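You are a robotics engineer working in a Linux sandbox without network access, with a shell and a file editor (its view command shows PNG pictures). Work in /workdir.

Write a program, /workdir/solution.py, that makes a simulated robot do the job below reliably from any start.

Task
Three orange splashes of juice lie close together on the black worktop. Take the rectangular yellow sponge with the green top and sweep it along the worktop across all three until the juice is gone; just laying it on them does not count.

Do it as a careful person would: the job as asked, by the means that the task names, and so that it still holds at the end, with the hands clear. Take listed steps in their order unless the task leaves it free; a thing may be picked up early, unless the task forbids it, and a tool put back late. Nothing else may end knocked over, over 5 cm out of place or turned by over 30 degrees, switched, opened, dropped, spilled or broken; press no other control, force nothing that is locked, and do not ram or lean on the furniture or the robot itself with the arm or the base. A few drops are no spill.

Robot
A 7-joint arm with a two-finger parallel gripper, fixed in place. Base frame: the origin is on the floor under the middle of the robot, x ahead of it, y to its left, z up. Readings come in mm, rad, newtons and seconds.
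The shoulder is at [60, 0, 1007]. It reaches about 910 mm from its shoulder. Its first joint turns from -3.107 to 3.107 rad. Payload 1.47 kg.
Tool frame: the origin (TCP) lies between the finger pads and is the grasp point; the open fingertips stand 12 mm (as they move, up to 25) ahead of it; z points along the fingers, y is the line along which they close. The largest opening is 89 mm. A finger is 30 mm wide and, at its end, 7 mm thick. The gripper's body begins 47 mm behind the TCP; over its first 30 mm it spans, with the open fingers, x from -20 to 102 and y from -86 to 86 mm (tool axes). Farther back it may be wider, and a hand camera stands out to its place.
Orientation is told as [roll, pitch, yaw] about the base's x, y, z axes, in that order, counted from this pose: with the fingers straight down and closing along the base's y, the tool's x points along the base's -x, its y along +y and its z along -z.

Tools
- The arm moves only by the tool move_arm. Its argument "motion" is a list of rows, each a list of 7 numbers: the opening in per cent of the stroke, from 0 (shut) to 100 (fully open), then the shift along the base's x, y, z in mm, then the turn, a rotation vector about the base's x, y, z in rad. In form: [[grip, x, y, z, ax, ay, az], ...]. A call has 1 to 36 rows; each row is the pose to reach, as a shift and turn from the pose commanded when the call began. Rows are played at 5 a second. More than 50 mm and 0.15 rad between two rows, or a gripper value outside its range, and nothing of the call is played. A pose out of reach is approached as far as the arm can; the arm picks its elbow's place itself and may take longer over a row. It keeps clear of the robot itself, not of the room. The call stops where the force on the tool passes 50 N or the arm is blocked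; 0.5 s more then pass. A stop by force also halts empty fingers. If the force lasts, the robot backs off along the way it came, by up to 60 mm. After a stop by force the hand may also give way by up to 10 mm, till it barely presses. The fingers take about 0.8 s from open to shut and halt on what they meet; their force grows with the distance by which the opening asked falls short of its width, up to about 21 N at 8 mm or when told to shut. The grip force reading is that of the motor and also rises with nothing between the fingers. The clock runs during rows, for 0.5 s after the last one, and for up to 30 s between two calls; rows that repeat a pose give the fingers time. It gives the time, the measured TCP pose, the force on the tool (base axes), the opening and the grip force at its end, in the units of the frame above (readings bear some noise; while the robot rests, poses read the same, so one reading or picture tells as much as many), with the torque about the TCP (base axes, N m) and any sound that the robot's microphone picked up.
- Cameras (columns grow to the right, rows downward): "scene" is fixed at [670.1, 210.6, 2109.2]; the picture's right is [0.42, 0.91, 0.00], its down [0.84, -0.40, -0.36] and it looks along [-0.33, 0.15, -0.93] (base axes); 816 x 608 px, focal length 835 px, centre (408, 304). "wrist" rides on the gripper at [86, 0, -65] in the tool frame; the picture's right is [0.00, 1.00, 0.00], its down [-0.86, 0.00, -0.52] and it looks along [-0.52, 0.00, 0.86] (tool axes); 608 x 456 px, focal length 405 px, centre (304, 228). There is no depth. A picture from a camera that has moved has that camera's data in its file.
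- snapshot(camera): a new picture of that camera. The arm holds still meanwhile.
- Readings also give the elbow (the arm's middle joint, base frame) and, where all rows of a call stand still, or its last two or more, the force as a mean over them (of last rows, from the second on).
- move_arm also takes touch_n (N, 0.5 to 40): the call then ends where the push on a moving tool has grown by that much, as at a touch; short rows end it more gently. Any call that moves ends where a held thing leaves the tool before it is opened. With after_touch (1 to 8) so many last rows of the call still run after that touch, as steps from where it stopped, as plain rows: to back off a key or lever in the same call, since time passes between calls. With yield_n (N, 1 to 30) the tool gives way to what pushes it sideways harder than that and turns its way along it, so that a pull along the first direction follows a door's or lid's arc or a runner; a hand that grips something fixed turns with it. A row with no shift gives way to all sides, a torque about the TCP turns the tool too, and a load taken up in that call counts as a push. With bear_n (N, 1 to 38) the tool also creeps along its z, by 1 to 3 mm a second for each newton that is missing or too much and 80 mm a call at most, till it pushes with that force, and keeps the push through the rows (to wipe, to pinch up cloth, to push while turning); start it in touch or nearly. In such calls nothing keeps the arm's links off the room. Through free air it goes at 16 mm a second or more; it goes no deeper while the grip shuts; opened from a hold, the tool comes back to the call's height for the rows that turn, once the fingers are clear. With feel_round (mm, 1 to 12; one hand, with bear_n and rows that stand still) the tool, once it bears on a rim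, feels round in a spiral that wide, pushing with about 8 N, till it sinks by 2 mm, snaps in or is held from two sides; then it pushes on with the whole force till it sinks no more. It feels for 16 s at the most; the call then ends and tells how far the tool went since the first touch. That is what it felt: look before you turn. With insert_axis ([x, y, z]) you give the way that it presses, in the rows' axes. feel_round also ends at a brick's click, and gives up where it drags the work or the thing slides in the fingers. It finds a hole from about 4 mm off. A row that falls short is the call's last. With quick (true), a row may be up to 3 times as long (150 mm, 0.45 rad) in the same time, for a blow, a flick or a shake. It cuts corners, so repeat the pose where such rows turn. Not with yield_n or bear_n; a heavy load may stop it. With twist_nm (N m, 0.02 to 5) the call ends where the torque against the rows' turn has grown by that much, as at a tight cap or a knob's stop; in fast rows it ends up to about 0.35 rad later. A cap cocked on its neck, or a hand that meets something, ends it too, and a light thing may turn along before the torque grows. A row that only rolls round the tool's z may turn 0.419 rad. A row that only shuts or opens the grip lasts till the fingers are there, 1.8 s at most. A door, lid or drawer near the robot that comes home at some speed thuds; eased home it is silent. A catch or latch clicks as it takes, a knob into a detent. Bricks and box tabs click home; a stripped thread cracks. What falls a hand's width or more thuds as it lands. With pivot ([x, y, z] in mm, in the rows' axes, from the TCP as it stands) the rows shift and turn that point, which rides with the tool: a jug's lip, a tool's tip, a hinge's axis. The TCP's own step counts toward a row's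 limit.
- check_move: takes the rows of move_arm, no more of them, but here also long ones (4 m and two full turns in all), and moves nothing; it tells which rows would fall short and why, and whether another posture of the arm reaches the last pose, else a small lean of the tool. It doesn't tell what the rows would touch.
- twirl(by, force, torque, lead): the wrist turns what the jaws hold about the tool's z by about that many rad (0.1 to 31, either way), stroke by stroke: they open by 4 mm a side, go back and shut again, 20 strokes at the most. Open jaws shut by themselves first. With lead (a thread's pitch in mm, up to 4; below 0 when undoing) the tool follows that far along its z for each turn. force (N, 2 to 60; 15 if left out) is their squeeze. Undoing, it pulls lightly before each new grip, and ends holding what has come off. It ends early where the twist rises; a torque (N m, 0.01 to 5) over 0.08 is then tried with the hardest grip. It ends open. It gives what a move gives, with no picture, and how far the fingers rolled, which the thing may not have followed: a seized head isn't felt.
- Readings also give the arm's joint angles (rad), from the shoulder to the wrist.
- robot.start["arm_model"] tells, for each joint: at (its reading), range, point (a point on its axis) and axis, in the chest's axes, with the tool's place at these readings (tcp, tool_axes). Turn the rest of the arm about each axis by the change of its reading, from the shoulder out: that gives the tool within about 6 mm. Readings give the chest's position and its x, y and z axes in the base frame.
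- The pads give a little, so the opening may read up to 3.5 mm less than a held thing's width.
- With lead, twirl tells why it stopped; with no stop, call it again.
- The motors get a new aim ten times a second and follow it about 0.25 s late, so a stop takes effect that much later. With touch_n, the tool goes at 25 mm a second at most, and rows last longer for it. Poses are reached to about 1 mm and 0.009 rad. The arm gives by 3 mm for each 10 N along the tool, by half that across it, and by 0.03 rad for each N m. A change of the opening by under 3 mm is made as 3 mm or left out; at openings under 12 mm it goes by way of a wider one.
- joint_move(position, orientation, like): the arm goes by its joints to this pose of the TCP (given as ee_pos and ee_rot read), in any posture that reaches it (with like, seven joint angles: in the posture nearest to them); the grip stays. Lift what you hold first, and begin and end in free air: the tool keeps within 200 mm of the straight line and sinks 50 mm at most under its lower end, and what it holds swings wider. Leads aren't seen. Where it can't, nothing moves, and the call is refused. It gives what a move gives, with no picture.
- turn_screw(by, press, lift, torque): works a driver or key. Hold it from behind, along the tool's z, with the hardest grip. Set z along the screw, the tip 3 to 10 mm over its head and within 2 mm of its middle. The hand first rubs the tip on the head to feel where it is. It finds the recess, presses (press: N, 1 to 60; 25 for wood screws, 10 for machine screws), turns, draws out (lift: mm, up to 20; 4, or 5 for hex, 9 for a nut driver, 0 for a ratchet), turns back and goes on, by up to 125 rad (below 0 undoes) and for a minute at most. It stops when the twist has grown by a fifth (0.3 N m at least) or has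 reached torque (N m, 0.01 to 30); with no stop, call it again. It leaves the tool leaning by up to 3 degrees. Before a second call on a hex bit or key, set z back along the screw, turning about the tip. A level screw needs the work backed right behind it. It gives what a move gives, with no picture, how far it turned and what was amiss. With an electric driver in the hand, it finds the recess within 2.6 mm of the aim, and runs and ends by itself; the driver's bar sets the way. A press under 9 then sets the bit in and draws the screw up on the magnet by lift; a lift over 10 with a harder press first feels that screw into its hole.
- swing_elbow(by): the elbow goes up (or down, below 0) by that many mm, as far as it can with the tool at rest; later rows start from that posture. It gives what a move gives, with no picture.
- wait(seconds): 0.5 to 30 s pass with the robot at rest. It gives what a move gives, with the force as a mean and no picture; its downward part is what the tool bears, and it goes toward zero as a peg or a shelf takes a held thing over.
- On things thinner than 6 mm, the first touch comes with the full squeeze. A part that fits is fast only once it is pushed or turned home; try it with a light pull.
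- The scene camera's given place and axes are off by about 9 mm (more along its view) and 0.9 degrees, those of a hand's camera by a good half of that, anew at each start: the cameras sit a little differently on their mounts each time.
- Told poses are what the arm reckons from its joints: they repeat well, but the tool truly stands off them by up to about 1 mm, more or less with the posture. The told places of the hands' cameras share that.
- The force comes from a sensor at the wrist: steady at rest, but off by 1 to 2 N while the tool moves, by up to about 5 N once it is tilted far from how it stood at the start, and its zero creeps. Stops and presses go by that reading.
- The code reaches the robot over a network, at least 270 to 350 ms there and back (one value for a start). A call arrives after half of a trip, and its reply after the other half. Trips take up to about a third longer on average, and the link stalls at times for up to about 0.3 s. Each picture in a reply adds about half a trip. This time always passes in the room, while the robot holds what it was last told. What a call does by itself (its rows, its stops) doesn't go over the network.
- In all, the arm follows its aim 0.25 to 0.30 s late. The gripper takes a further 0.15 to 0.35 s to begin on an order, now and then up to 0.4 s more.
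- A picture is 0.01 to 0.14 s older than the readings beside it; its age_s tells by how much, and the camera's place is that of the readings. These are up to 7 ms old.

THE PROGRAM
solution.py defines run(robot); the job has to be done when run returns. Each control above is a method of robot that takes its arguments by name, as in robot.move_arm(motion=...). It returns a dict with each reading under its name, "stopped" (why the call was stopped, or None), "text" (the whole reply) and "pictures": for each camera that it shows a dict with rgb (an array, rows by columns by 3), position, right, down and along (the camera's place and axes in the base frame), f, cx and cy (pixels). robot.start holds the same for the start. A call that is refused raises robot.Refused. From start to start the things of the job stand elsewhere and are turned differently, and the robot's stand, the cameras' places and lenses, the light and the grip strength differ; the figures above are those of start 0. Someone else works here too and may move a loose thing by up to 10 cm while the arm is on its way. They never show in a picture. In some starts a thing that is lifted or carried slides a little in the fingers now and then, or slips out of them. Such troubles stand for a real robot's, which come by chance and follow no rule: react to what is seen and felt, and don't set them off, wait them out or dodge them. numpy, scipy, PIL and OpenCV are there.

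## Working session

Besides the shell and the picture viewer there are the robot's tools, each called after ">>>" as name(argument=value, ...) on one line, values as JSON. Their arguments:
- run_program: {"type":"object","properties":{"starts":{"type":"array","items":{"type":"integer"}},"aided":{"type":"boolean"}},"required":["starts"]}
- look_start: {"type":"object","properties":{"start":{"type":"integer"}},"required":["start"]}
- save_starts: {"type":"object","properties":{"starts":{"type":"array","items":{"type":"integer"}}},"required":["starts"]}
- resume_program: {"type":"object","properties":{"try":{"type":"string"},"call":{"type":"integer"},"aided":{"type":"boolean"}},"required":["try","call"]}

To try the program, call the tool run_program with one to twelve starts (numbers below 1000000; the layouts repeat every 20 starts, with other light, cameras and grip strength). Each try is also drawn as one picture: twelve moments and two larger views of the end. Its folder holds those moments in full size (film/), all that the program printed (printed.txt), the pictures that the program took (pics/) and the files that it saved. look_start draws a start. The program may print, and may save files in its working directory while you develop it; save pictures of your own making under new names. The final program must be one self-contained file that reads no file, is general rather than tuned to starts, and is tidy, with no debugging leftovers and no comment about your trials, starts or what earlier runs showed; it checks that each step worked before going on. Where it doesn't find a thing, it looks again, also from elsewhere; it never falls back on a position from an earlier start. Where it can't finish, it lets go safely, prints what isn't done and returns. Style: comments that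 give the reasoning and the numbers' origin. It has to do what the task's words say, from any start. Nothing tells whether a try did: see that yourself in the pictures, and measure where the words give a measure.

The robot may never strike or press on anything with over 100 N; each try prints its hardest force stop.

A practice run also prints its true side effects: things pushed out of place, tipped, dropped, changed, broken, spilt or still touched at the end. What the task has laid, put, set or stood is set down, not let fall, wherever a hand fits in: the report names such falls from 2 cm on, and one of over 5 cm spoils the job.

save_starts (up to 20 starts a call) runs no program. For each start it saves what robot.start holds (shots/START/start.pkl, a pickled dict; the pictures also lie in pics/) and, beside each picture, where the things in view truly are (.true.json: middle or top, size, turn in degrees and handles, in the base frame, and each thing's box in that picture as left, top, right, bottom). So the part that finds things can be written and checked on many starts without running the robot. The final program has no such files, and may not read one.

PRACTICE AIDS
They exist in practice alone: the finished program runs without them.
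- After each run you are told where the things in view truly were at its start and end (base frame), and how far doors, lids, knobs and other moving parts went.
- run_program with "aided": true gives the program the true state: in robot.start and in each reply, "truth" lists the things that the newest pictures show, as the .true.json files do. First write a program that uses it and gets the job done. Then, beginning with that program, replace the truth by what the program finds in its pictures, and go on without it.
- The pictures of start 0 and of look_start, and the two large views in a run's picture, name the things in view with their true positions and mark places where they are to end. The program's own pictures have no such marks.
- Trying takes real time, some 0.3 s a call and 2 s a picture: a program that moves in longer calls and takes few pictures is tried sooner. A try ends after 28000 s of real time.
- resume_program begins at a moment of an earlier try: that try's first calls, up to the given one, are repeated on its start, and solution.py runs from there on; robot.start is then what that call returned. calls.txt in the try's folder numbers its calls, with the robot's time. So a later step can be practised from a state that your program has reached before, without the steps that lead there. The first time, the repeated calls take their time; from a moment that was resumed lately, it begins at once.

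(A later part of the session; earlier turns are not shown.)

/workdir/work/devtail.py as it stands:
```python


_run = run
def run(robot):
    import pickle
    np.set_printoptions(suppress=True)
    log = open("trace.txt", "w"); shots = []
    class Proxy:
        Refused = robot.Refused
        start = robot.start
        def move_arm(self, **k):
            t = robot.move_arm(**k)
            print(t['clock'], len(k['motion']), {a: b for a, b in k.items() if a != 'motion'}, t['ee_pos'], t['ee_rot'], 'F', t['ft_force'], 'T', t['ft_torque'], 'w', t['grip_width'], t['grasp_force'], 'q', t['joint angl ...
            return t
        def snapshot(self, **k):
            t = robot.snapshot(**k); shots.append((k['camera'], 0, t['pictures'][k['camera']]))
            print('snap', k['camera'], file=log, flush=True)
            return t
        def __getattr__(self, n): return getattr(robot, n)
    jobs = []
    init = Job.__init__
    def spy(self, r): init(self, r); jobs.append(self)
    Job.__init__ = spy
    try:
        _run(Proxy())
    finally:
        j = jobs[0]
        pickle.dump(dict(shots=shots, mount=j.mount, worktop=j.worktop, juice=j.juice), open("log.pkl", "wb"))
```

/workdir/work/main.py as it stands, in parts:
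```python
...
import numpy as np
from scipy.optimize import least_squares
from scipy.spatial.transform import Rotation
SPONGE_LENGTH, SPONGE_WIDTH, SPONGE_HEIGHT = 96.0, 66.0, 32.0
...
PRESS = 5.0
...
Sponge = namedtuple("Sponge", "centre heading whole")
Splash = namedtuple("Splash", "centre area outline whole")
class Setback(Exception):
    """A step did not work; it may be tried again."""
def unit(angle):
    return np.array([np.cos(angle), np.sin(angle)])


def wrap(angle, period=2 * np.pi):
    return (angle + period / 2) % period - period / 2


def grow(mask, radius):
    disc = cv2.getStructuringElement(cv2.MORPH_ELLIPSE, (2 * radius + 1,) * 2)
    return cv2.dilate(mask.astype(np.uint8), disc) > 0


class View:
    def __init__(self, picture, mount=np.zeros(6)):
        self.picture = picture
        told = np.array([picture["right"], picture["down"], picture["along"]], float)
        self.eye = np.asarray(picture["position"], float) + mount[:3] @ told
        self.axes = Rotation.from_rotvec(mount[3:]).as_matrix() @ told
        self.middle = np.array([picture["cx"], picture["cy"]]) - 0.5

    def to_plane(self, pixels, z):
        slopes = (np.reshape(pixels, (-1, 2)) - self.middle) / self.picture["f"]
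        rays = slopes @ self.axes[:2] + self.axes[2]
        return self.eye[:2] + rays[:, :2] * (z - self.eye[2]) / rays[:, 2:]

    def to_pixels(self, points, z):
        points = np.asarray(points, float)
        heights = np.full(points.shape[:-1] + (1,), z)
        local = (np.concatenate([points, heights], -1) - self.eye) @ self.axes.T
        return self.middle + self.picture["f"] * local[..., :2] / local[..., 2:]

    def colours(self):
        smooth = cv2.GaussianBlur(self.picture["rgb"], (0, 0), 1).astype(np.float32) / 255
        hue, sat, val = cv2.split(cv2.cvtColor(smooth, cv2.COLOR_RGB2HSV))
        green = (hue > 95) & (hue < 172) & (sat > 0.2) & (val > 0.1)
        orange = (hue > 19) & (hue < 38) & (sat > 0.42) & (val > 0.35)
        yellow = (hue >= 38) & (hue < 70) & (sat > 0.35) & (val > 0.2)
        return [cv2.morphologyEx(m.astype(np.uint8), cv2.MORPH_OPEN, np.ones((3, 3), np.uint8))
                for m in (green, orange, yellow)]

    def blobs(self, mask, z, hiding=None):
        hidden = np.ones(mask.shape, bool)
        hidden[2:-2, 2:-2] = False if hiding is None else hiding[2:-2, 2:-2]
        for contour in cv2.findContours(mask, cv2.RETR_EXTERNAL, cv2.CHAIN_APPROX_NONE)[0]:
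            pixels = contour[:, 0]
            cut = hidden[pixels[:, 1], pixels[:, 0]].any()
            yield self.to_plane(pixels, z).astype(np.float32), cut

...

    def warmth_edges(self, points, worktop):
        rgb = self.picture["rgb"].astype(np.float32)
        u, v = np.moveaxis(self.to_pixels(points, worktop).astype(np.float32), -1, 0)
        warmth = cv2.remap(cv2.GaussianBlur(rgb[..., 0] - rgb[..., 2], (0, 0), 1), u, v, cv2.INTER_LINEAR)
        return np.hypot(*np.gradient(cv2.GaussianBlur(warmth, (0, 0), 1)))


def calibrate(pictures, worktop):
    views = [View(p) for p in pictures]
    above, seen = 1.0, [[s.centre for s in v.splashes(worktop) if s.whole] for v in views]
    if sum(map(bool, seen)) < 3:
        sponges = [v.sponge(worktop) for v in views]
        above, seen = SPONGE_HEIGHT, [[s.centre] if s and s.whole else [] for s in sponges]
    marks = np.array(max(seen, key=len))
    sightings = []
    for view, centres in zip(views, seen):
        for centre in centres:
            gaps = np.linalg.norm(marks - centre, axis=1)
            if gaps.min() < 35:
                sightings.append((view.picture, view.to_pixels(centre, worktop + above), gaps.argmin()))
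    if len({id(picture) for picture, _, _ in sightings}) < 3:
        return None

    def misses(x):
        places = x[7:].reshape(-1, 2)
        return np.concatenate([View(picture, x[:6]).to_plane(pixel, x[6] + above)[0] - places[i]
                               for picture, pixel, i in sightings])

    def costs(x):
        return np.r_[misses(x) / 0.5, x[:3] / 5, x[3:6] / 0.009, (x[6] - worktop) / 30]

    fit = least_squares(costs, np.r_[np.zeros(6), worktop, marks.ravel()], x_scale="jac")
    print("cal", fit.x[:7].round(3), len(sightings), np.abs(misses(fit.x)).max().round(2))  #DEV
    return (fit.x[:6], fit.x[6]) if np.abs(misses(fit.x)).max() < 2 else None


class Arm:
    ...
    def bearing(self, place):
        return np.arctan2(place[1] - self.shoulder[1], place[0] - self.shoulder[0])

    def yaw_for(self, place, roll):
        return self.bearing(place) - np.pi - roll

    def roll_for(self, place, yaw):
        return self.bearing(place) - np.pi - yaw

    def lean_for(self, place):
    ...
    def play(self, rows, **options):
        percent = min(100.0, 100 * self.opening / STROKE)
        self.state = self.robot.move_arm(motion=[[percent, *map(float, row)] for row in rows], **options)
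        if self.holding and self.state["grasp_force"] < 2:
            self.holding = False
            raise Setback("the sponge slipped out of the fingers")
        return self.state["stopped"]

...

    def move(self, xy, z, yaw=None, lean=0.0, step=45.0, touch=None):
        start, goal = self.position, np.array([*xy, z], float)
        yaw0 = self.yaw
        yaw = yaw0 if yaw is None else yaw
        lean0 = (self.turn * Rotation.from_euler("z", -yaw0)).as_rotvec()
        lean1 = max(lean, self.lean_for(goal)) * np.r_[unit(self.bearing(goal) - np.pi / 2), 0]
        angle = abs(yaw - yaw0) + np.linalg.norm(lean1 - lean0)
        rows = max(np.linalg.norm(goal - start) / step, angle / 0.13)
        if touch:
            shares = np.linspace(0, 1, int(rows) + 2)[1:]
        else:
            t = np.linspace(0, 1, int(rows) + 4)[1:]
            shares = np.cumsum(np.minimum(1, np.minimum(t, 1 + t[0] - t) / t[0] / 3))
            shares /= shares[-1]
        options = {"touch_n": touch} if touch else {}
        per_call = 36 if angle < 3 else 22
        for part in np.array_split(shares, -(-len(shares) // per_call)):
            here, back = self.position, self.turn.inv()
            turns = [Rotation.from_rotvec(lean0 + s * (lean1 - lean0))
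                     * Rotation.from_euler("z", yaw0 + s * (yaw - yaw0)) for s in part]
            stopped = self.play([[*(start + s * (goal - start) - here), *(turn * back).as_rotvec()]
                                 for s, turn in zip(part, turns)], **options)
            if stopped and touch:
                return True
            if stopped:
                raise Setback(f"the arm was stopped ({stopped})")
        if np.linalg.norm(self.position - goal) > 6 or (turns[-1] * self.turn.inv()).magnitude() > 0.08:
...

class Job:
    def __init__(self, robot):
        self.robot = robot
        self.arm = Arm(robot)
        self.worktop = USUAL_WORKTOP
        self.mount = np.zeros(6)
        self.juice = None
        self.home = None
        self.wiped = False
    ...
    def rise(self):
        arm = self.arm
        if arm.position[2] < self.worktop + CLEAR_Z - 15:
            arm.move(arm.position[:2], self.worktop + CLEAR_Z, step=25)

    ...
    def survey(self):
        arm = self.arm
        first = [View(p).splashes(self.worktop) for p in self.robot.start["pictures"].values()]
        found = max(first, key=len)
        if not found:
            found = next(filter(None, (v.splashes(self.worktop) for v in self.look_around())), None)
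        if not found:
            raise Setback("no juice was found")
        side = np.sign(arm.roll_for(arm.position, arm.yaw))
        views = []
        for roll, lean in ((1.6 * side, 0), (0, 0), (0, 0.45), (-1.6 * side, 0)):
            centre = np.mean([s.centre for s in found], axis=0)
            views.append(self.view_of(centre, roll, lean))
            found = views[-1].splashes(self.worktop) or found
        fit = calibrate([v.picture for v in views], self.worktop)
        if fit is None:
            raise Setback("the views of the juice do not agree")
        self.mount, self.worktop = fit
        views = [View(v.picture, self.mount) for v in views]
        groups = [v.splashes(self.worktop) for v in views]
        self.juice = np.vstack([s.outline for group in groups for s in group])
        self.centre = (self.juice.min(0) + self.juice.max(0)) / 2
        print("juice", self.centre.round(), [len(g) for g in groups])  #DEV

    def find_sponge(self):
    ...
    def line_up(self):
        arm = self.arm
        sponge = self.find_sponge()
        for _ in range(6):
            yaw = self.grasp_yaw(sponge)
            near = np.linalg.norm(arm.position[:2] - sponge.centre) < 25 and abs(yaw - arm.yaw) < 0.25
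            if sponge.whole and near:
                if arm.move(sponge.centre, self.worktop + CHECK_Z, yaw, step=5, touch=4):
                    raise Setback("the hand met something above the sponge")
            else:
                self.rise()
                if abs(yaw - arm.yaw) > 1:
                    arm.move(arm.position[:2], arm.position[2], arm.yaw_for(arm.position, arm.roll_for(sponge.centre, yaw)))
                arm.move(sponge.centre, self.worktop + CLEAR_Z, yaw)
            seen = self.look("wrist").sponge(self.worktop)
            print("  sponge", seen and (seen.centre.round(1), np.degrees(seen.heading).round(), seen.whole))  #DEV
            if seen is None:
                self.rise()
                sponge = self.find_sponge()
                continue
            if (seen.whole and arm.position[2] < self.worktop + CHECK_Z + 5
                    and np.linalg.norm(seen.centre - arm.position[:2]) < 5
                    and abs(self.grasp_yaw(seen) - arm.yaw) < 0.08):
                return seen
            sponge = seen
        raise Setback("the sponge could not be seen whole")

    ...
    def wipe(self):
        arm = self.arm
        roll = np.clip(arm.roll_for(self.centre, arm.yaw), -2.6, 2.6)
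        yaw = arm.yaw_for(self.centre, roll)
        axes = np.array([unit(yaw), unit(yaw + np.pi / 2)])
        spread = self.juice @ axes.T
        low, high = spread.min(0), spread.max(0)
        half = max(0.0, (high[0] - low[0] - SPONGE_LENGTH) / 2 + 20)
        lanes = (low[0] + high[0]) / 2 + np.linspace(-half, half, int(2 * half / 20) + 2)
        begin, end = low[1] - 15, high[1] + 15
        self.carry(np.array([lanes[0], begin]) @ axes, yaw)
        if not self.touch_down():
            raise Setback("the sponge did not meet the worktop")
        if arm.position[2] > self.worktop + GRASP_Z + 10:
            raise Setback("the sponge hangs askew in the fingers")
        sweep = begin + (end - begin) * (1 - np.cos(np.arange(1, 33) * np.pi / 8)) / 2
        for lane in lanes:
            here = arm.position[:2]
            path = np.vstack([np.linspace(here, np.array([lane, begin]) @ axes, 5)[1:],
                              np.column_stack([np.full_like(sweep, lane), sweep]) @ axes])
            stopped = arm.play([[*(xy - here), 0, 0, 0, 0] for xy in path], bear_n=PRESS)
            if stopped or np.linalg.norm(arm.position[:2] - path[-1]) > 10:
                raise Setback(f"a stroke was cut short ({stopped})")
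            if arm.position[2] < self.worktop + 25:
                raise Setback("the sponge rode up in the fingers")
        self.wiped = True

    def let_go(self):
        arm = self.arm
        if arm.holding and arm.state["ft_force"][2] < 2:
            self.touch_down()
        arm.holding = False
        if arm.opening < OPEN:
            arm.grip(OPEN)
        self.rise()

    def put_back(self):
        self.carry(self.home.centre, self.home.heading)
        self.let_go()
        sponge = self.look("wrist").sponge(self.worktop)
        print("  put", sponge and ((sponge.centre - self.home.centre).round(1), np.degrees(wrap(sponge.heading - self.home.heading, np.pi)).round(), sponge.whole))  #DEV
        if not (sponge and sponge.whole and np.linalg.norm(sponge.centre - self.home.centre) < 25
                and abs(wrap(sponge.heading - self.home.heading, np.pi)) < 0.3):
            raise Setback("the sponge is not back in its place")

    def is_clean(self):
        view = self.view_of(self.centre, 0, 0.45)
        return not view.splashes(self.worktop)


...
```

View /workdir/work/m.png

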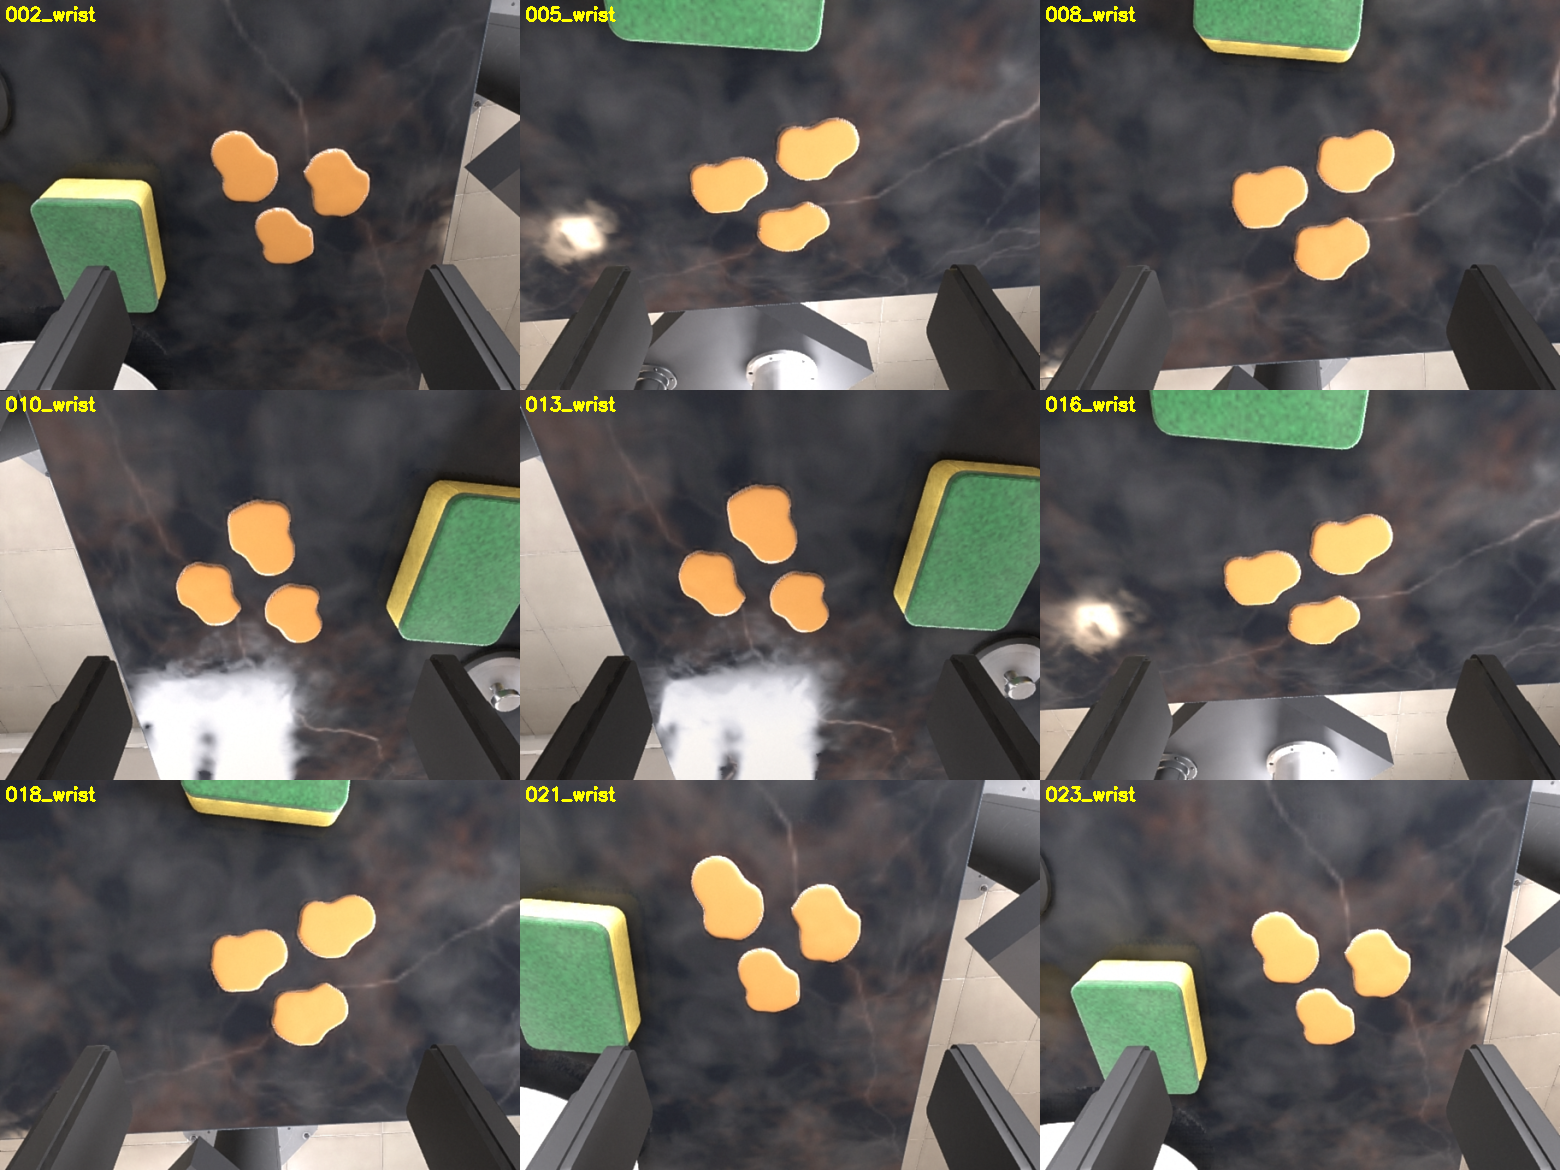

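```bash
cd /workdir && python3 - <<'E'
s=open('work/main.py').read()
a=s.index("    def colours(self):"); b=s.index("    def warmth_edges")
s=s[:a]+'''    def blobs(self, mask):
        mask = cv2.morphologyEx(mask.astype(np.uint8), cv2.MORPH_OPEN, np.ones((3, 3), np.uint8))
        return [c[:, 0] for c in cv2.findContours(mask, cv2.RETR_EXTERNAL, cv2.CHAIN_APPROX_NONE)[0]]

    def filled(self, pixels):
        mask = np.zeros(self.hue.shape, np.uint8)
        return cv2.fillPoly(mask, [np.round(pixels).astype(np.int32)], 1) > 0

    def frame(self):
        mask = np.ones(self.hue.shape, bool)
        mask[2:-2, 2:-2] = False
        return mask

    def green_blobs(self):
        return self.blobs((self.hue > 95) & (self.hue < 172) & (self.sat > 0.2) & (self.val > 0.1))

    def sponge(self, worktop):
        best, best_miss = None, 0.85
        for pixels in self.green_blobs():
            outline = self.to_plane(pixels, worktop + SPONGE_HEIGHT).astype(np.float32)
            area = cv2.contourArea(outline)
            miss = abs(area / (SPONGE_LENGTH * SPONGE_WIDTH) - 1)
            if miss >= best_miss:
                continue
            centre, (length, width), degrees = cv2.minAreaRect(outline)
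            if length < width:
                length, width, degrees = width, length, degrees + 90
            whole = (not self.frame()[pixels[:, 1], pixels[:, 0]].any() and area > 0.88 * length * width
                     and abs(length / SPONGE_LENGTH - 1) < 0.12 and abs(width / SPONGE_WIDTH - 1) < 0.12)
            best, best_miss = Sponge(np.array(centre), np.radians(degrees), whole), miss
        return best

    def behind_sponge(self, worktop):
        mask = np.zeros(self.hue.shape, bool)
        for top in self.green_blobs():
            if cv2.contourArea(top) > 200:
                foot = self.to_pixels(self.to_plane(top, worktop + SPONGE_HEIGHT), worktop)
                mask |= self.filled(cv2.convexHull(np.vstack([top, foot]).astype(np.float32))[:, 0])
        return grow(mask, 5)

    def splashes(self, worktop):
        hidden = self.behind_sponge(worktop)
        rim = grow(hidden, 2) | self.frame()
        found = []
        for pixels in self.blobs((self.hue > 19) & (self.hue < 65) & (self.sat > 0.3) & (self.val > 0.4) & ~hidden):
            outline = self.to_plane(pixels, worktop + 1).astype(np.float32)
            m = cv2.moments(outline)
            if not 100 < m["m00"] < 3000:
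                continue
            hue, sat, val = (np.median(c[self.filled(pixels)]) for c in (self.hue, self.sat, self.val))
            if 0.4 < sat < 0.75 and (hue < 38 or val > 0.97):
                whole = not rim[pixels[:, 1], pixels[:, 0]].any()
                found.append(Splash(np.array([m["m10"], m["m01"]]) / m["m00"], m["m00"], outline, whole))
        groups = [[b for b in found if np.linalg.norm(a.centre - b.centre) < 90] for a in found]
        return max(groups, key=lambda group: sum(s.area for s in group), default=[])

'''+s[b:]
s=s.replace('''        self.middle = np.array([picture["cx"], picture["cy"]]) - 0.5
''','''        self.middle = np.array([picture["cx"], picture["cy"]]) - 0.5
        smooth = cv2.GaussianBlur(picture["rgb"], (0, 0), 1).astype(np.float32) / 255
        self.hue, self.sat, self.val = cv2.split(cv2.cvtColor(smooth, cv2.COLOR_RGB2HSV))

    def correct(self, mount):
        told = np.array([self.picture[k] for k in ("right", "down", "along")], float)
        self.eye = np.asarray(self.picture["position"], float) + mount[:3] @ told
        self.axes = Rotation.from_rotvec(mount[3:]).as_matrix() @ told
        return self
''').replace('''        told = np.array([picture["right"], picture["down"], picture["along"]], float)
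        self.eye = np.asarray(picture["position"], float) + mount[:3] @ told
        self.axes = Rotation.from_rotvec(mount[3:]).as_matrix() @ told
''','''        self.correct(mount)
''')
s=s.replace('''def calibrate(pictures, worktop):
    views = [View(p) for p in pictures]
''','''def calibrate(views, worktop):
''').replace("sightings.append((view.picture,","sightings.append((view,").replace("{id(picture) for picture, _, _ in sightings}","{view for view, _, _ in sightings}")
s=s.replace('''[View(picture, x[:6]).to_plane(pixel, x[6] + above)[0] - places[i]
                               for picture, pixel, i in sightings]''','''[view.correct(x[:6]).to_plane(pixel, x[6] + above)[0] - places[i]
                               for view, pixel, i in sightings]''')
s=s.replace("calibrate([v.picture for v in views], self.worktop)","calibrate(views, self.worktop)").replace('''        views = [View(v.picture, self.mount) for v in views]
        groups = [v.splashes(self.worktop) for v in views]''','''        groups = [v.correct(self.mount).splashes(self.worktop) for v in views]''')
s=s.replace('''        side = np.sign(arm.roll_for(arm.position, arm.yaw))
''','''        side = np.sign(arm.roll_for(arm.position, arm.yaw))
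        self.rise()
        arm.take_posture(np.mean([s.centre for s in found], axis=0), self.worktop + 220, 1.6 * side)
''')
s=s.replace('''    def move(self, xy, z, yaw=None, lean=0.0, step=45.0, touch=None):
        start, goal = self.position, np.array([*xy, z], float)
        yaw0 = self.yaw
        yaw = yaw0 if yaw is None else yaw
''','''    def take_posture(self, xy, z, roll):
        try:
            self.state = self.robot.joint_move(
                position=[*map(float, xy), float(z)], orientation=[0.0, 0.0, float(wrap(self.yaw_for(xy, roll)))],
                like=[float(self.bearing(xy)), 0.2, 0.0, 1.4, 0.0, 1.5, float(roll)])
        except self.robot.Refused:
            print("refused")  #DEV
            self.move(xy, z, self.yaw_for(xy, roll))

    def move(self, xy, z, yaw=None, lean=0.0, step=45.0, touch=None):
        goal = np.array([*xy, z], float)
        yaw = self.yaw if yaw is None else yaw
        lean = max(lean, self.lean_for(goal)) * np.r_[unit(self.bearing(goal) - np.pi / 2), 0]
        aim = Rotation.from_rotvec(lean) * Rotation.from_euler("z", yaw)
        for _ in range(5):
            stopped = self.play(self.rows_to(goal, yaw, lean, step, not touch), **({"touch_n": touch} if touch else {}))
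            if stopped and touch:
                return True
            if stopped:
                raise Setback(f"the arm was stopped ({stopped})")
            if np.linalg.norm(self.position - goal) < 6 and (aim * self.turn.inv()).magnitude() < 0.06:
                return False
        raise Setback("the arm fell short of its aim")

    def rows_to(self, goal, yaw, lean1, step, eased):
        start, yaw0 = self.position, self.yaw
''')
a=s.index("        lean1 = max(lean, self.lean_for(goal))"); b=s.index("class Job:")
s=s[:a]+'''        angle = abs(yaw - yaw0) + np.linalg.norm(lean1 - lean0)
        count = int(max(np.linalg.norm(goal - start) / step, angle / 0.13)) + 1
        steps = np.r_[1 / 3, 2 / 3, np.ones(max(0, count - 2)), 2 / 3, 1 / 3] if eased else np.ones(count)
        shares = np.cumsum(steps) / steps.sum()
        rows = []
        for share in shares[shares * angle < 3][:36]:
            turn = (Rotation.from_rotvec(lean0 + share * (lean1 - lean0))
                    * Rotation.from_euler("z", yaw0 + share * (yaw - yaw0)))
            rows.append([*(share * (goal - start)), *(turn * self.turn.inv()).as_rotvec()])
        return rows


'''+s[b:]
a=s.index("        sweep = begin + (end"); b=s.index("    def let_go")
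s=s[:a]+'''        for lane in lanes:
            ends = np.array([[lane, begin], [lane, end]]) @ axes
            if not any(self.scrub(*ends) for _ in range(3)):
                raise Setback("the arm could not follow the strokes")
        self.wiped = True

    def scrub(self, begin, end):
        arm = self.arm
        here = arm.position[:2]
        shares = (1 - np.cos(np.arange(1, 33) * np.pi / 8)) / 2
        lead_in = np.linspace(here, begin, int(np.linalg.norm(begin - here) / 20) + 3)[1:]
        path = np.vstack([lead_in, begin + np.outer(shares, end - begin)])
        for part in [path] if len(path) <= 36 else [lead_in, path[len(lead_in):]]:
            here = arm.position[:2]
            stopped = arm.play([[*(xy - here), 0, 0, 0, 0] for xy in part], bear_n=PRESS)
            if stopped:
                raise Setback(f"a stroke was stopped ({stopped})")
            if arm.position[2] < self.worktop + 25:
                raise Setback("the sponge rode up in the fingers")
            if np.linalg.norm(arm.position[:2] - part[-1]) > 10:
                print("short stroke", arm.state["text"][-200:])  #DEV
                return False
        return True

'''+s[b:]
open('work/main.py','w').write(s)
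d=open('work/devtail.py').read()
d=d.replace('''        def snapshot(''','''        def joint_move(self, **k):
            t = robot.joint_move(**k)
            print(t['clock'], 'joint', t['ee_pos'], t['ee_rot'], 'q', t['joint angles'], t['stopped'] or '', file=log, flush=True)
            return t
        def snapshot(''')
open('work/devtail.py','w').write(d)
E
cat work/main.py work/devtail.py > solution.py
python3 - <<'E'
import sys,pickle,numpy as np,glob
sys.path.insert(0,'/workdir/work'); import main
np.set_printoptions(suppress=True)
L=pickle.load(open('/workdir/runs/005_start6/log.pkl','rb'))['shots']
for k in (0,4,8): main.calibrate([main.View(p[2]) for p in L[k:k+4]],900)
print([[len(main.View(p).splashes(900)) for p in pickle.load(open(f'/workdir/shots/{s}/start.pkl','rb'))['pictures'].values()] for s in range(20)])
E
```

```text
cal [ -2.149   2.354   3.455   0.003   0.002  -0.007 899.492] 12 0.35
cal [ -1.976   2.25    2.96    0.005   0.001  -0.005 900.603] 12 0.4
cal [ -2.319   2.354   2.199   0.002   0.002   0.002 899.76 ] 12 0.3
[[3, 3], [3, 3], [4, 3], [3, 3], [3, 3], [3, 3], [3, 0], [3, 3], [3, 3], [3, 3], [3, 3], [3, 3], [3, 3], [3, 3], [3, 3], [2, 3], [3, 2], [3, 3], [3, 3], [3, 3]]
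```

>>> run_program(starts=[2,4,6,7,8,9,11,12,13,15])

```text
start 2: the program ran to its end; ended at 93 s after 33 calls; force stops 0; side effects: none; picture: runs/006_start2/film.png
truly, at the start (base frame, mm): sponge middle [452.0, 500.0, 916.0]; sink plug middle [555.0, 435.0, 913.0], turned -45.0 degrees; used mug middle [541.0, 590.0, 947.0], turned -65.0 degrees; drinking glass middle [622.0, 509.0, 946.0], turned -45.0 degrees; dirty plate middle [381.0, 685.0, 910.0], turned -45.0 degrees
truly, at the end (base frame, mm): sponge middle [452.0, 501.0, 916.0]; sink plug middle [555.0, 435.0, 913.0], turned -45.0 degrees; used mug middle [541.0, 590.0, 947.0], turned -65.0 degrees; drinking glass middle [622.0, 509.0, 946.0], turned -45.0 degrees; dirty plate middle [381.0, 685.0, 910.0], turned -45.0 degrees
cal [  1.297   1.465   1.365  -0.002   0.003   0.002 900.017] 12 0.37
juice [361. 376.] [3, 3, 3, 3]
  sponge (array([452.8, 499. ]), np.float64(90.0), True)
  sponge (array([451.9, 498.5]), np.float64(90.0), True)
  sponge (array([452.5, 498.7]), np.float64(89.0), True)
  put (array([0.3, 0.8]), np.float64(0.0), True)
The juice is gone and the sponge is back in its place.

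start 4: the program ran to its end; ended at 102 s after 34 calls; force stops 0; side effects: none; picture: runs/006_start4/film.png
truly, at the start (base frame, mm): sponge middle [454.0, 385.0, 916.0]; dishwasher program dial middle [7.0, 513.0, 777.0], turned to 0.0 degrees (shut 0.0, open 240.0); dirty plate middle [381.0, 615.0, 910.0], turned -45.0 degrees
truly, at the end (base frame, mm): sponge middle [454.0, 384.0, 916.0]; sink plug middle [555.0, 364.0, 913.0], turned -45.0 degrees; used mug middle [541.0, 520.0, 947.0], turned -65.0 degrees; dirty plate middle [381.0, 615.0, 910.0], turned -45.0 degrees
truly, parts that move: dishwasher program dial turns from 0 (shut) to 240 (open) degrees: 0 at the start, 0 to 0 on the way, 0 at the end; top drawer unit drawer slides from 0 (shut) to 475 (open) mm: 0 at the start, 0 to 0 on the way, 0 at the end
cal [ -1.532  -1.384  -0.821  -0.001   0.002   0.002 899.235] 12 0.27
juice [360. 305.] [3, 3, 3, 3]
  sponge (array([453.7, 383.6]), np.float64(39.0), True)
  sponge (array([452.5, 383.4]), np.float64(40.0), True)
  put (array([ 0.9, -0.4]), np.float64(6.0), True)
The juice is gone and the sponge is back in its place.

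start 6: the program ran to its end; ended at 89 s after 31 calls; force stops 0; side effects: none; picture: runs/006_start6/film.png
truly, at the start (base frame, mm): sponge middle [503.0, 405.0, 916.0]
truly, at the end (base frame, mm): sponge middle [503.0, 406.0, 916.0]; sink plug middle [626.0, 364.0, 913.0], turned -45.0 degrees; used mug middle [611.0, 520.0, 947.0], turned -65.0 degrees; top drawer unit drawer middle [619.0, 280.0, 782.0], slid to 0.0 (shut 0.0, open 475.0); drinking glass middle [693.0, 439.0, 946.0], turned -45.0 degrees; dirty plate middle [452.0, 615.0, 910.0], turned -45.0 degrees
truly, parts that move: top drawer unit drawer slides from 0 (shut) to 475 (open) mm: 0 at the start, 0 to 0 on the way, 0 at the end; second drawer unit drawer slides from 0 (shut) to 475 (open) mm: 0 at the start, 0 to 0 on the way, 0 at the end
cal [ -2.274   2.352   1.253   0.003   0.002  -0.007 899.292] 12 0.42
juice [431. 306.] [3, 3, 3, 3]
  sponge (array([502.4, 405.8]), np.float64(126.0), True)
  sponge (array([502.6, 405.7]), np.float64(126.0), True)
  put (array([0.5, 0.7]), np.float64(0.0), True)
The juice is gone and the sponge is back in its place.

start 7: the program ran to its end; ended at 91 s after 31 calls; force stops 0; side effects: none; picture: runs/006_start7/film.png
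truly, at the start (base frame, mm): sponge middle [528.0, 422.0, 916.0]; dishwasher program dial middle [77.0, 513.0, 777.0], turned to 0.0 degrees (shut 0.0, open 240.0)
truly, at the end (base frame, mm): sponge middle [527.0, 422.0, 916.0]; sink plug middle [626.0, 364.0, 913.0], turned -45.0 degrees; used mug middle [611.0, 520.0, 947.0], turned -65.0 degrees; top drawer unit drawer middle [619.0, 280.0, 782.0], slid to 0.0 (shut 0.0, open 475.0); drinking glass middle [693.0, 439.0, 946.0], turned -45.0 degrees; dirty plate middle [452.0, 615.0, 910.0], turned -45.0 degrees
truly, parts that move: dishwasher program dial turns from 0 (shut) to 240 (open) degrees: 0 at the start, 0 to 0 on the way, 0 at the end; dishwasher start button slides from 0 (shut) to 2 (open) mm: -0 at the start, -0 to -0 on the way, -0 at the end; top drawer unit drawer slides from 0 (shut) to 475 (open) mm: 0 at the start, 0 to 0 on the way, 0 at the end
cal [ -0.363  -2.575  -1.87   -0.001   0.     -0.001 898.961] 12 0.43
juice [431. 307.] [3, 3, 3, 3]
  sponge (array([528.2, 422.7]), np.float64(115.0), True)
  sponge (array([528.2, 421.5]), np.float64(115.0), True)
  put (array([-0.7,  1. ]), np.float64(0.0), True)
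The juice is gone and the sponge is back in its place.

start 8: the program ran to its end; ended at 91 s after 31 calls; force stops 0; side effects: none; picture: runs/006_start8/film.png
truly, at the start (base frame, mm): sponge middle [435.0, 424.0, 916.0]; dirty plate middle [381.0, 614.0, 910.0], turned -45.0 degrees; used mug middle [541.0, 520.0, 947.0], turned -65.0 degrees
truly, at the end (base frame, mm): sponge middle [434.0, 423.0, 916.0]; sink plug middle [555.0, 364.0, 913.0], turned -45.0 degrees; used mug middle [541.0, 520.0, 947.0], turned -65.0 degrees; drinking glass middle [622.0, 438.0, 946.0], turned -45.0 degrees; dirty plate middle [381.0, 614.0, 910.0], turned -45.0 degrees
truly, parts that move: top drawer unit drawer slides from 0 (shut) to 475 (open) mm: 0 at the start, 0 to 0 on the way, 0 at the end
cal [ -2.056   0.935   0.338   0.002   0.003   0.001 899.033] 12 0.2
juice [360. 305.] [3, 3, 3, 3]
  sponge (array([434.4, 423.2]), np.float64(137.0), True)
  sponge (array([435.6, 423. ]), np.float64(137.0), True)
  put (array([-2. ,  0.1]), np.float64(0.0), True)
The juice is gone and the sponge is back in its place.

start 9: the program ran to its end; ended at 103 s after 34 calls; force stops 0; side effects: none; picture: runs/006_start9/film.png
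truly, at the start (base frame, mm): sponge middle [430.0, 436.0, 916.0]; dirty plate middle [381.0, 615.0, 910.0], turned -45.0 degrees; used mug middle [541.0, 520.0, 947.0], turned -65.0 degrees; sink plug middle [555.0, 364.0, 913.0], turned -45.0 degrees; drinking glass middle [622.0, 439.0, 946.0], turned -45.0 degrees; upturned bowl middle [509.0, 743.0, 962.0], turned -45.0 degrees
truly, at the end (base frame, mm): sponge middle [431.0, 437.0, 916.0]; sink plug middle [555.0, 364.0, 913.0], turned -45.0 degrees; used mug middle [541.0, 520.0, 947.0], turned -65.0 degrees; dirty plate middle [381.0, 615.0, 910.0], turned -45.0 degrees
cal [ -2.104   4.309  -1.711   0.002   0.003  -0.    899.924] 12 0.29
juice [360. 305.] [3, 3, 3, 3]
  sponge (array([429.3, 435. ]), np.float64(28.0), True)
  sponge (array([427.9, 435.1]), np.float64(28.0), True)
  put (array([2.4, 1.7]), np.float64(-1.0), True)
The juice is gone and the sponge is back in its place.

start 11: the program ran to its end; ended at 96 s after 33 calls; force stops 0; side effects: none; picture: runs/006_start11/film.png
truly, at the start (base frame, mm): sponge middle [499.0, 449.0, 916.0]; sink plug middle [590.0, 400.0, 913.0], turned -45.0 degrees
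truly, at the end (base frame, mm): sponge middle [499.0, 450.0, 916.0]; sink plug middle [590.0, 400.0, 913.0], turned -45.0 degrees; used mug middle [576.0, 555.0, 947.0], turned -65.0 degrees; drinking glass middle [657.0, 474.0, 946.0], turned -45.0 degrees; dirty plate middle [416.0, 650.0, 910.0], turned -45.0 degrees
truly, parts that move: top drawer unit drawer slides from 0 (shut) to 475 (open) mm: 0 at the start, 0 to 0 on the way, 0 at the end
cal [  1.584   3.301   1.117   0.003  -0.001  -0.001 899.578] 12 0.2
juice [396. 342.] [3, 3, 3, 3]
  sponge (array([499.2, 448.4]), np.float64(63.0), True)
  sponge (array([498.7, 447.3]), np.float64(62.0), True)
  put (array([0.3, 1.5]), np.float64(0.0), True)
The juice is gone and the sponge is back in its place.

start 12: the program ran to its end; ended at 95 s after 33 calls; force stops 0; side effects: none; picture: runs/006_start12/film.png
truly, at the start (base frame, mm): sponge middle [486.0, 466.0, 916.0]; dirty plate middle [416.0, 650.0, 910.0], turned -45.0 degrees; used mug middle [576.0, 555.0, 947.0], turned -65.0 degrees; sink plug middle [590.0, 400.0, 913.0], turned -45.0 degrees; drinking glass middle [658.0, 474.0, 946.0], turned -45.0 degrees; upturned bowl middle [544.0, 778.0, 962.0], turned -45.0 degrees
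truly, at the end (base frame, mm): sponge middle [486.0, 466.0, 916.0]; sink plug middle [590.0, 400.0, 913.0], turned -45.0 degrees; used mug middle [576.0, 555.0, 947.0], turned -65.0 degrees; drinking glass middle [658.0, 474.0, 946.0], turned -45.0 degrees; dirty plate middle [416.0, 650.0, 910.0], turned -45.0 degrees
cal [  2.367   2.643   0.05   -0.001   0.001   0.003 899.351] 12 0.33
juice [396. 341.] [3, 3, 3, 3]
  sponge (array([486. , 465.5]), np.float64(70.0), True)
  sponge (array([485.6, 463.9]), np.float64(70.0), True)
  put (array([0.9, 2.3]), np.float64(-0.0), True)
The juice is gone and the sponge is back in its place.

start 13: the program ran to its end; ended at 94 s after 33 calls; force stops 0; side effects: none; picture: runs/006_start13/film.png
truly, at the start (base frame, mm): sponge middle [532.0, 478.0, 916.0]; sink plug middle [626.0, 435.0, 913.0], turned -45.0 degrees
truly, at the end (base frame, mm): sponge middle [533.0, 479.0, 916.0]; sink plug middle [626.0, 435.0, 913.0], turned -45.0 degrees; used mug middle [611.0, 591.0, 947.0], turned -65.0 degrees; top drawer unit drawer middle [619.0, 351.0, 782.0], slid to 0.0 (shut 0.0, open 475.0); drinking glass middle [693.0, 509.0, 946.0], turned -45.0 degrees; dirty plate middle [452.0, 685.0, 910.0], turned -45.0 degrees
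truly, parts that move: top drawer unit drawer slides from 0 (shut) to 475 (open) mm: 0 at the start, 0 to 0 on the way, 0 at the end; second drawer unit drawer slides from 0 (shut) to 475 (open) mm: 0 at the start, 0 to 0 on the way, 0 at the end
cal [  1.799   3.567   0.595   0.001  -0.001   0.002 899.916] 12 0.19
juice [430. 376.] [3, 3, 3, 3]
  sponge (array([531.3, 476.3]), np.float64(51.0), True)
  sponge (array([531.4, 475.8]), np.float64(51.0), True)
  put (array([0.4, 1.5]), np.float64(-5.0), True)
The juice is gone and the sponge is back in its place.

start 15: the program ran to its end; ended at 99 s after 34 calls; force stops 0; side effects: none; picture: runs/006_start15/film.png
truly, at the start (base frame, mm): sponge middle [653.0, 317.0, 916.0]; sink plug middle [590.0, 400.0, 913.0], turned -45.0 degrees; top drawer unit drawer middle [584.0, 316.0, 782.0], slid to 0.0 (shut 0.0, open 475.0); drinking glass middle [657.0, 474.0, 946.0], turned -45.0 degrees; used mug middle [576.0, 555.0, 947.0], turned -65.0 degrees
truly, at the end (base frame, mm): sponge middle [654.0, 318.0, 916.0]; sink plug middle [590.0, 400.0, 913.0], turned -45.0 degrees; used mug middle [576.0, 555.0, 947.0], turned -65.0 degrees; drinking glass middle [657.0, 474.0, 946.0], turned -45.0 degrees; dirty plate middle [416.0, 650.0, 910.0], turned -45.0 degrees
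truly, parts that move: top drawer unit drawer slides from 0 (shut) to 475 (open) mm: 0 at the start, 0 to 0 on the way, 0 at the end
cal [  2.675   4.394   1.055   0.004  -0.002   0.003 898.663] 12 0.36
juice [395. 340.] [3, 3, 3, 3]
  sponge (array([652. , 315.4]), np.float64(38.0), True)
  sponge (array([653.1, 316.3]), np.float64(38.0), True)
  put (array([-0.8, -0. ]), np.float64(-0.0), True)
The juice is gone and the sponge is back in its place.
```

```bash
cd /workdir && cat > work/fin.py <<'E'
"""before/after top views of the juice for a batch of runs + trace digest"""
import sys,pickle,glob,re,numpy as np,cv2
sys.path.insert(0,'/workdir/work'); import main
def top(p,L,c,half=75):
    v=main.View(p,L['mount']); g=np.arange(-half,half)
    pts=np.stack(np.meshgrid(c[0]+g,c[1]+g,indexing='ij'),-1)
    u=v.to_pixels(pts,L['worktop']).astype(np.float32)
    return cv2.remap(p['rgb'],u[...,0],u[...,1],cv2.INTER_LINEAR)
tiles=[]
for d in sorted(sum((glob.glob(f'runs/{a}*') for a in sys.argv[1:]),[]),key=lambda d:(d[5:8],int(d.split('start')[1]))):
    L=pickle.load(open(d+'/log.pkl','rb')); J=L['juice']; c=(J.min(0)+J.max(0))/2
    W=[s[2] for s in L['shots'] if s[0]=='wrist']
    a,b=top(W[2],L,c),top(W[-1],L,c)
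    b=np.clip(b*(110/np.median(b)),0,255).astype(np.uint8)
    t=np.vstack([a[::2,::2].repeat(1,0),]); t=np.hstack([t,np.zeros_like(t)])
    t=np.vstack([t,b])[:,:,::-1].copy(); cv2.putText(t,d.split('start')[1],(78,40),0,.6,(0,255,255),2); tiles.append(t)
    T=open(d+'/trace.txt').read().splitlines()
    td=[re.findall(r'\[(.*?)\]',l)[0].split(', ')[2] for l in T if 'touch_n\': 2' in l]
    wz=[float(re.findall(r'\[(.*?)\]',l)[0].split(', ')[2]) for l in T if 'bear_n' in l]
    gf=[float(re.search(r' w (\S+) (\S+)',l)[2]) for l in T if ' w ' in l and float(re.search(r' w (\S+)',l)[1])<60]
    print(d[5:],'touch',td,'wipe z',min(wz,default=0),max(wz,default=0),'grip',min(gf,default=0),max(gf,default=0))
while len(tiles)%6: tiles.append(tiles[0]*0)
im=np.vstack([np.hstack(tiles[k:k+6]) for k in range(0,len(tiles),6)])
k=1.5 if len(tiles)<=12 else 1
cv2.imwrite('work/m.png',cv2.resize(im,None,fx=k,fy=k,interpolation=cv2.INTER_CUBIC))
E
python3 work/fin.py 006 005_start1 005_start3
```

```text
005_start1 touch ['938.6', '937.9'] wipe z 933.2 933.8 grip 5.6 7.8
005_start3 touch ['937.4', '937.8'] wipe z 932.5 932.8 grip 6.0 7.8
006_start2 touch ['937.9', '937.8'] wipe z 932.5 933.4 grip 6.2 7.9
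006_start4 touch ['937.9', '937.7'] wipe z 932.4 932.8 grip 4.8 8.3
006_start6 touch ['937.7', '936.9'] wipe z 931.8 932.9 grip 6.3 8.5
006_start7 touch ['937.2', '936.3'] wipe z 931.6 932.0 grip 6.3 8.3
006_start8 touch ['937.2', '936.3'] wipe z 931.0 932.3 grip 6.3 8.2
006_start9 touch ['938.2', '937.2'] wipe z 932.4 933.0 grip 5.6 7.6
006_start11 touch ['938.4', '938.2'] wipe z 933.1 933.6 grip 5.7 7.6
006_start12 touch ['937.3', '936.9'] wipe z 932.0 932.4 grip 5.8 8.3
006_start13 touch ['937.7', '937.9'] wipe z 932.5 933.5 grip 6.0 7.7
006_start15 touch ['937.1', '936.1'] wipe z 930.9 931.9 grip 6.5 8.5
```

View /workdir/work/m.png

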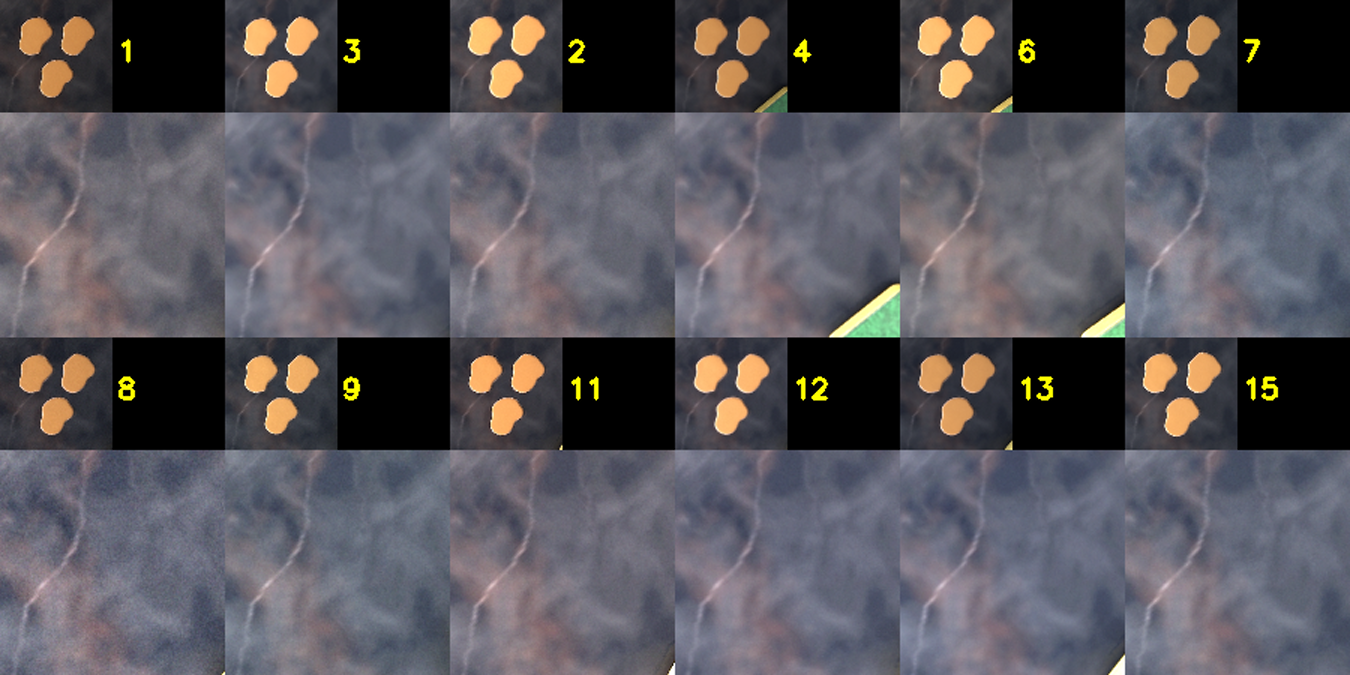

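```bash
cd /workdir && cat > work/film.py <<'E'
import sys,pickle,glob,numpy as np,cv2
sys.path.insert(0,'/workdir/work'); import main
np.set_printoptions(precision=3,suppress=True,linewidth=150)
def stats(p,mount,z,c,half=58):
    v=main.View(p,mount); g=np.arange(-half,half)
    pts=np.stack(np.meshgrid(c[0]+g,c[1]+g,indexing='ij'),-1)
    u=v.to_pixels(pts,z).astype(np.float32)
    top=cv2.remap(cv2.GaussianBlur(p['rgb'].astype(np.float32),(0,0),.8),u[...,0],u[...,1],cv2.INTER_LINEAR)
    bad=cv2.remap((v.behind_sponge(z)|v.frame()).astype(np.uint8),u[...,0],u[...,1],cv2.INTER_NEAREST,borderValue=1)
    ok=~main.grow(bad,6); lum=np.median(top[ok]); out=[round(float(lum))]
    for w in ([1,0,-1],[0,1,-1]):
        e=np.hypot(*np.gradient(cv2.GaussianBlur(top@np.float32(w),(0,0),1)))/lum
        out.append(np.percentile(e[ok],[50,99,99.8,100]))
    return out
if __name__=='__main__':
    for d in sorted(sum((glob.glob(f'runs/{a}*') for a in sys.argv[1:]),[])):
        L=pickle.load(open(d+'/log.pkl','rb')); J=L['juice']; c=(J.min(0)+J.max(0))/2
        print(d,*stats([s[2] for s in L['shots'] if s[0]=='wrist'][-1],L['mount'],L['worktop'],c))
    for t in pickle.load(open('runs/003_start0/log.pkl','rb'))[:4]:
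        print('exp',*stats(t['pictures']['wrist'],np.zeros(6),900,(458,338)))
E
python3 work/film.py 006
```

```text
runs/006_start11 67 [0.007 0.03  0.038 0.057] [0.004 0.013 0.015 0.019]
runs/006_start12 71 [0.006 0.025 0.031 0.035] [0.004 0.01  0.012 0.016]
runs/006_start13 57 [0.006 0.025 0.032 0.041] [0.004 0.011 0.013 0.015]
runs/006_start15 56 [0.006 0.027 0.033 0.043] [0.004 0.012 0.014 0.019]
runs/006_start2 69 [0.006 0.028 0.035 0.046] [0.004 0.012 0.014 0.017]
runs/006_start4 61 [0.006 0.029 0.035 0.05 ] [0.004 0.011 0.014 0.016]
runs/006_start6 72 [0.006 0.03  0.038 0.051] [0.004 0.013 0.016 0.02 ]
runs/006_start7 59 [0.006 0.025 0.03  0.039] [0.004 0.012 0.014 0.017]
runs/006_start8 49 [0.009 0.031 0.038 0.048] [0.007 0.017 0.021 0.027]
runs/006_start9 66 [0.007 0.028 0.034 0.042] [0.005 0.014 0.017 0.024]
exp 54 [0.007 0.205 0.282 0.307] [0.004 0.105 0.142 0.152]
exp 49 [0.006 0.066 0.082 0.104] [0.004 0.03  0.037 0.05 ]
exp 52 [0.006 0.028 0.037 0.042] [0.004 0.012 0.013 0.015]
exp 51 [0.006 0.026 0.033 0.041] [0.004 0.011 0.013 0.017]
```

```bash
cd /workdir && python3 - <<'E'
s=open('work/main.py').read()
a=s.index("    def warmth_edges"); b=s.index("def calibrate")
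s=s[:a]+'''    def film_edges(self, outlines, worktop):
        corner = np.floor(np.vstack(outlines).min(0)) - 25
        size = (np.vstack(outlines).max(0) + 25 - corner).astype(int)
        points = corner + np.stack(np.meshgrid(*map(np.arange, size)), -1)
        u, v = cv2.split(self.to_pixels(points, worktop).astype(np.float32))
        top = cv2.remap(cv2.GaussianBlur(self.picture["rgb"].astype(np.float32), (0, 0), 0.8), u, v, cv2.INTER_LINEAR)
        hidden = (self.behind_sponge(worktop) | self.frame()).astype(np.uint8)
        hidden = cv2.remap(hidden, u, v, cv2.INTER_NEAREST, borderValue=1)
        soiled = np.zeros(u.shape, np.uint8)
        for outline in outlines:
            cv2.fillPoly(soiled, [np.round(outline - corner).astype(np.int32)], 1)
        area = grow(soiled, 12) & ~grow(hidden, 8)
        if not area.any():
            return 0
        warmth = median_filter(top[..., 0] - top[..., 2], 7) / np.median(top[area])
        slope = np.hypot(*np.gradient(cv2.GaussianBlur(warmth, (0, 0), 1)))
        self.dbg = np.percentile(slope[area], [50, 99, 99.8, 100]), [int((slope[area] > t).sum()) for t in (.03, .035, .04, .05)]  #DEV
        return int(np.sum(slope[area] > 0.04))


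'''+s[b:]
s=s.replace("from scipy.optimize","from scipy.ndimage import median_filter\nfrom scipy.optimize")
s=s.replace('''        self.juice = np.vstack([s.outline for group in groups for s in group])
''','''        self.outlines = [s.outline for group in groups for s in group]
        self.juice = np.vstack(self.outlines)
''')
s=s.replace('''        return not view.splashes(self.worktop)
''','''        edges = view.film_edges(self.outlines, self.worktop)
        print("film", view.dbg[0].round(3), view.dbg[1])  #DEV
        return not view.splashes(self.worktop) and edges < 15
''')
s=s.replace('''        print("juice", self.centre.round(), [len(g) for g in groups])  #DEV
''','''        if any(len(g) != 3 for g in groups): print("juice", self.centre.round(), [len(g) for g in groups])  #DEV
''').replace('''fit.x[:7].round(3), len(sightings)''','''fit.x[6].round(1), len(sightings)''').replace('''seen and (seen.centre.round(1), np.degrees(seen.heading).round(), seen.whole)''','''seen and f"{seen.centre.round()} {np.degrees(seen.heading):.0f} {seen.whole}", end=""''')
s='\n'.join(l for l in s.split('\n') if 'print("  put"' not in l)
open('work/main.py','w').write(s)
E
cat work/main.py work/devtail.py > solution.py
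python3 - <<'E'
import sys,pickle,glob,numpy as np
sys.path.insert(0,'/workdir/work'); import main
np.set_printoptions(precision=3,suppress=True,linewidth=150)
for d in sorted(glob.glob('/workdir/runs/006*')):
    L=pickle.load(open(d+'/log.pkl','rb')); W=[main.View(s[2],L['mount']) for s in L['shots'] if s[0]=='wrist']
    o=[s.outline for s in W[2].splashes(L['worktop'])]; W[-1].film_edges(o,L['worktop']); print(d[-8:],*W[-1].dbg)
o=[s.outline for s in main.View(pickle.load(open('/workdir/runs/002_start0/log.pkl','rb'))[0]['pictures']['wrist']).splashes(900)]
for t in pickle.load(open('/workdir/runs/003_start0/log.pkl','rb'))[:4]:
    v=main.View(t['pictures']['wrist']); v.film_edges(o,900); print('exp',*v.dbg)
E
```

```text
_start11 [0.004 0.025 0.032 0.042] [38, 13, 3, 0]
_start12 [0.004 0.022 0.03  0.038] [19, 6, 0, 0]
_start13 [0.004 0.022 0.029 0.04 ] [16, 8, 0, 0]
_start15 [0.004 0.023 0.029 0.039] [16, 5, 0, 0]
6_start2 [0.004 0.024 0.032 0.04 ] [35, 13, 0, 0]
6_start4 [0.004 0.024 0.031 0.041] [30, 12, 3, 0]
6_start6 [0.004 0.026 0.032 0.042] [43, 12, 4, 0]
6_start7 [0.004 0.022 0.029 0.038] [15, 6, 0, 0]
6_start8 [0.005 0.026 0.034 0.044] [49, 19, 7, 0]
6_start9 [0.004 0.023 0.03  0.04 ] [20, 10, 0, 0]
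exp [0.007 0.187 0.259 0.287] [1858, 1612, 1388, 984]
exp [0.004 0.065 0.083 0.096] [417, 370, 332, 238]
exp [0.004 0.024 0.031 0.039] [26, 10, 0, 0]
exp [0.004 0.022 0.027 0.032] [7, 0, 0, 0]
```

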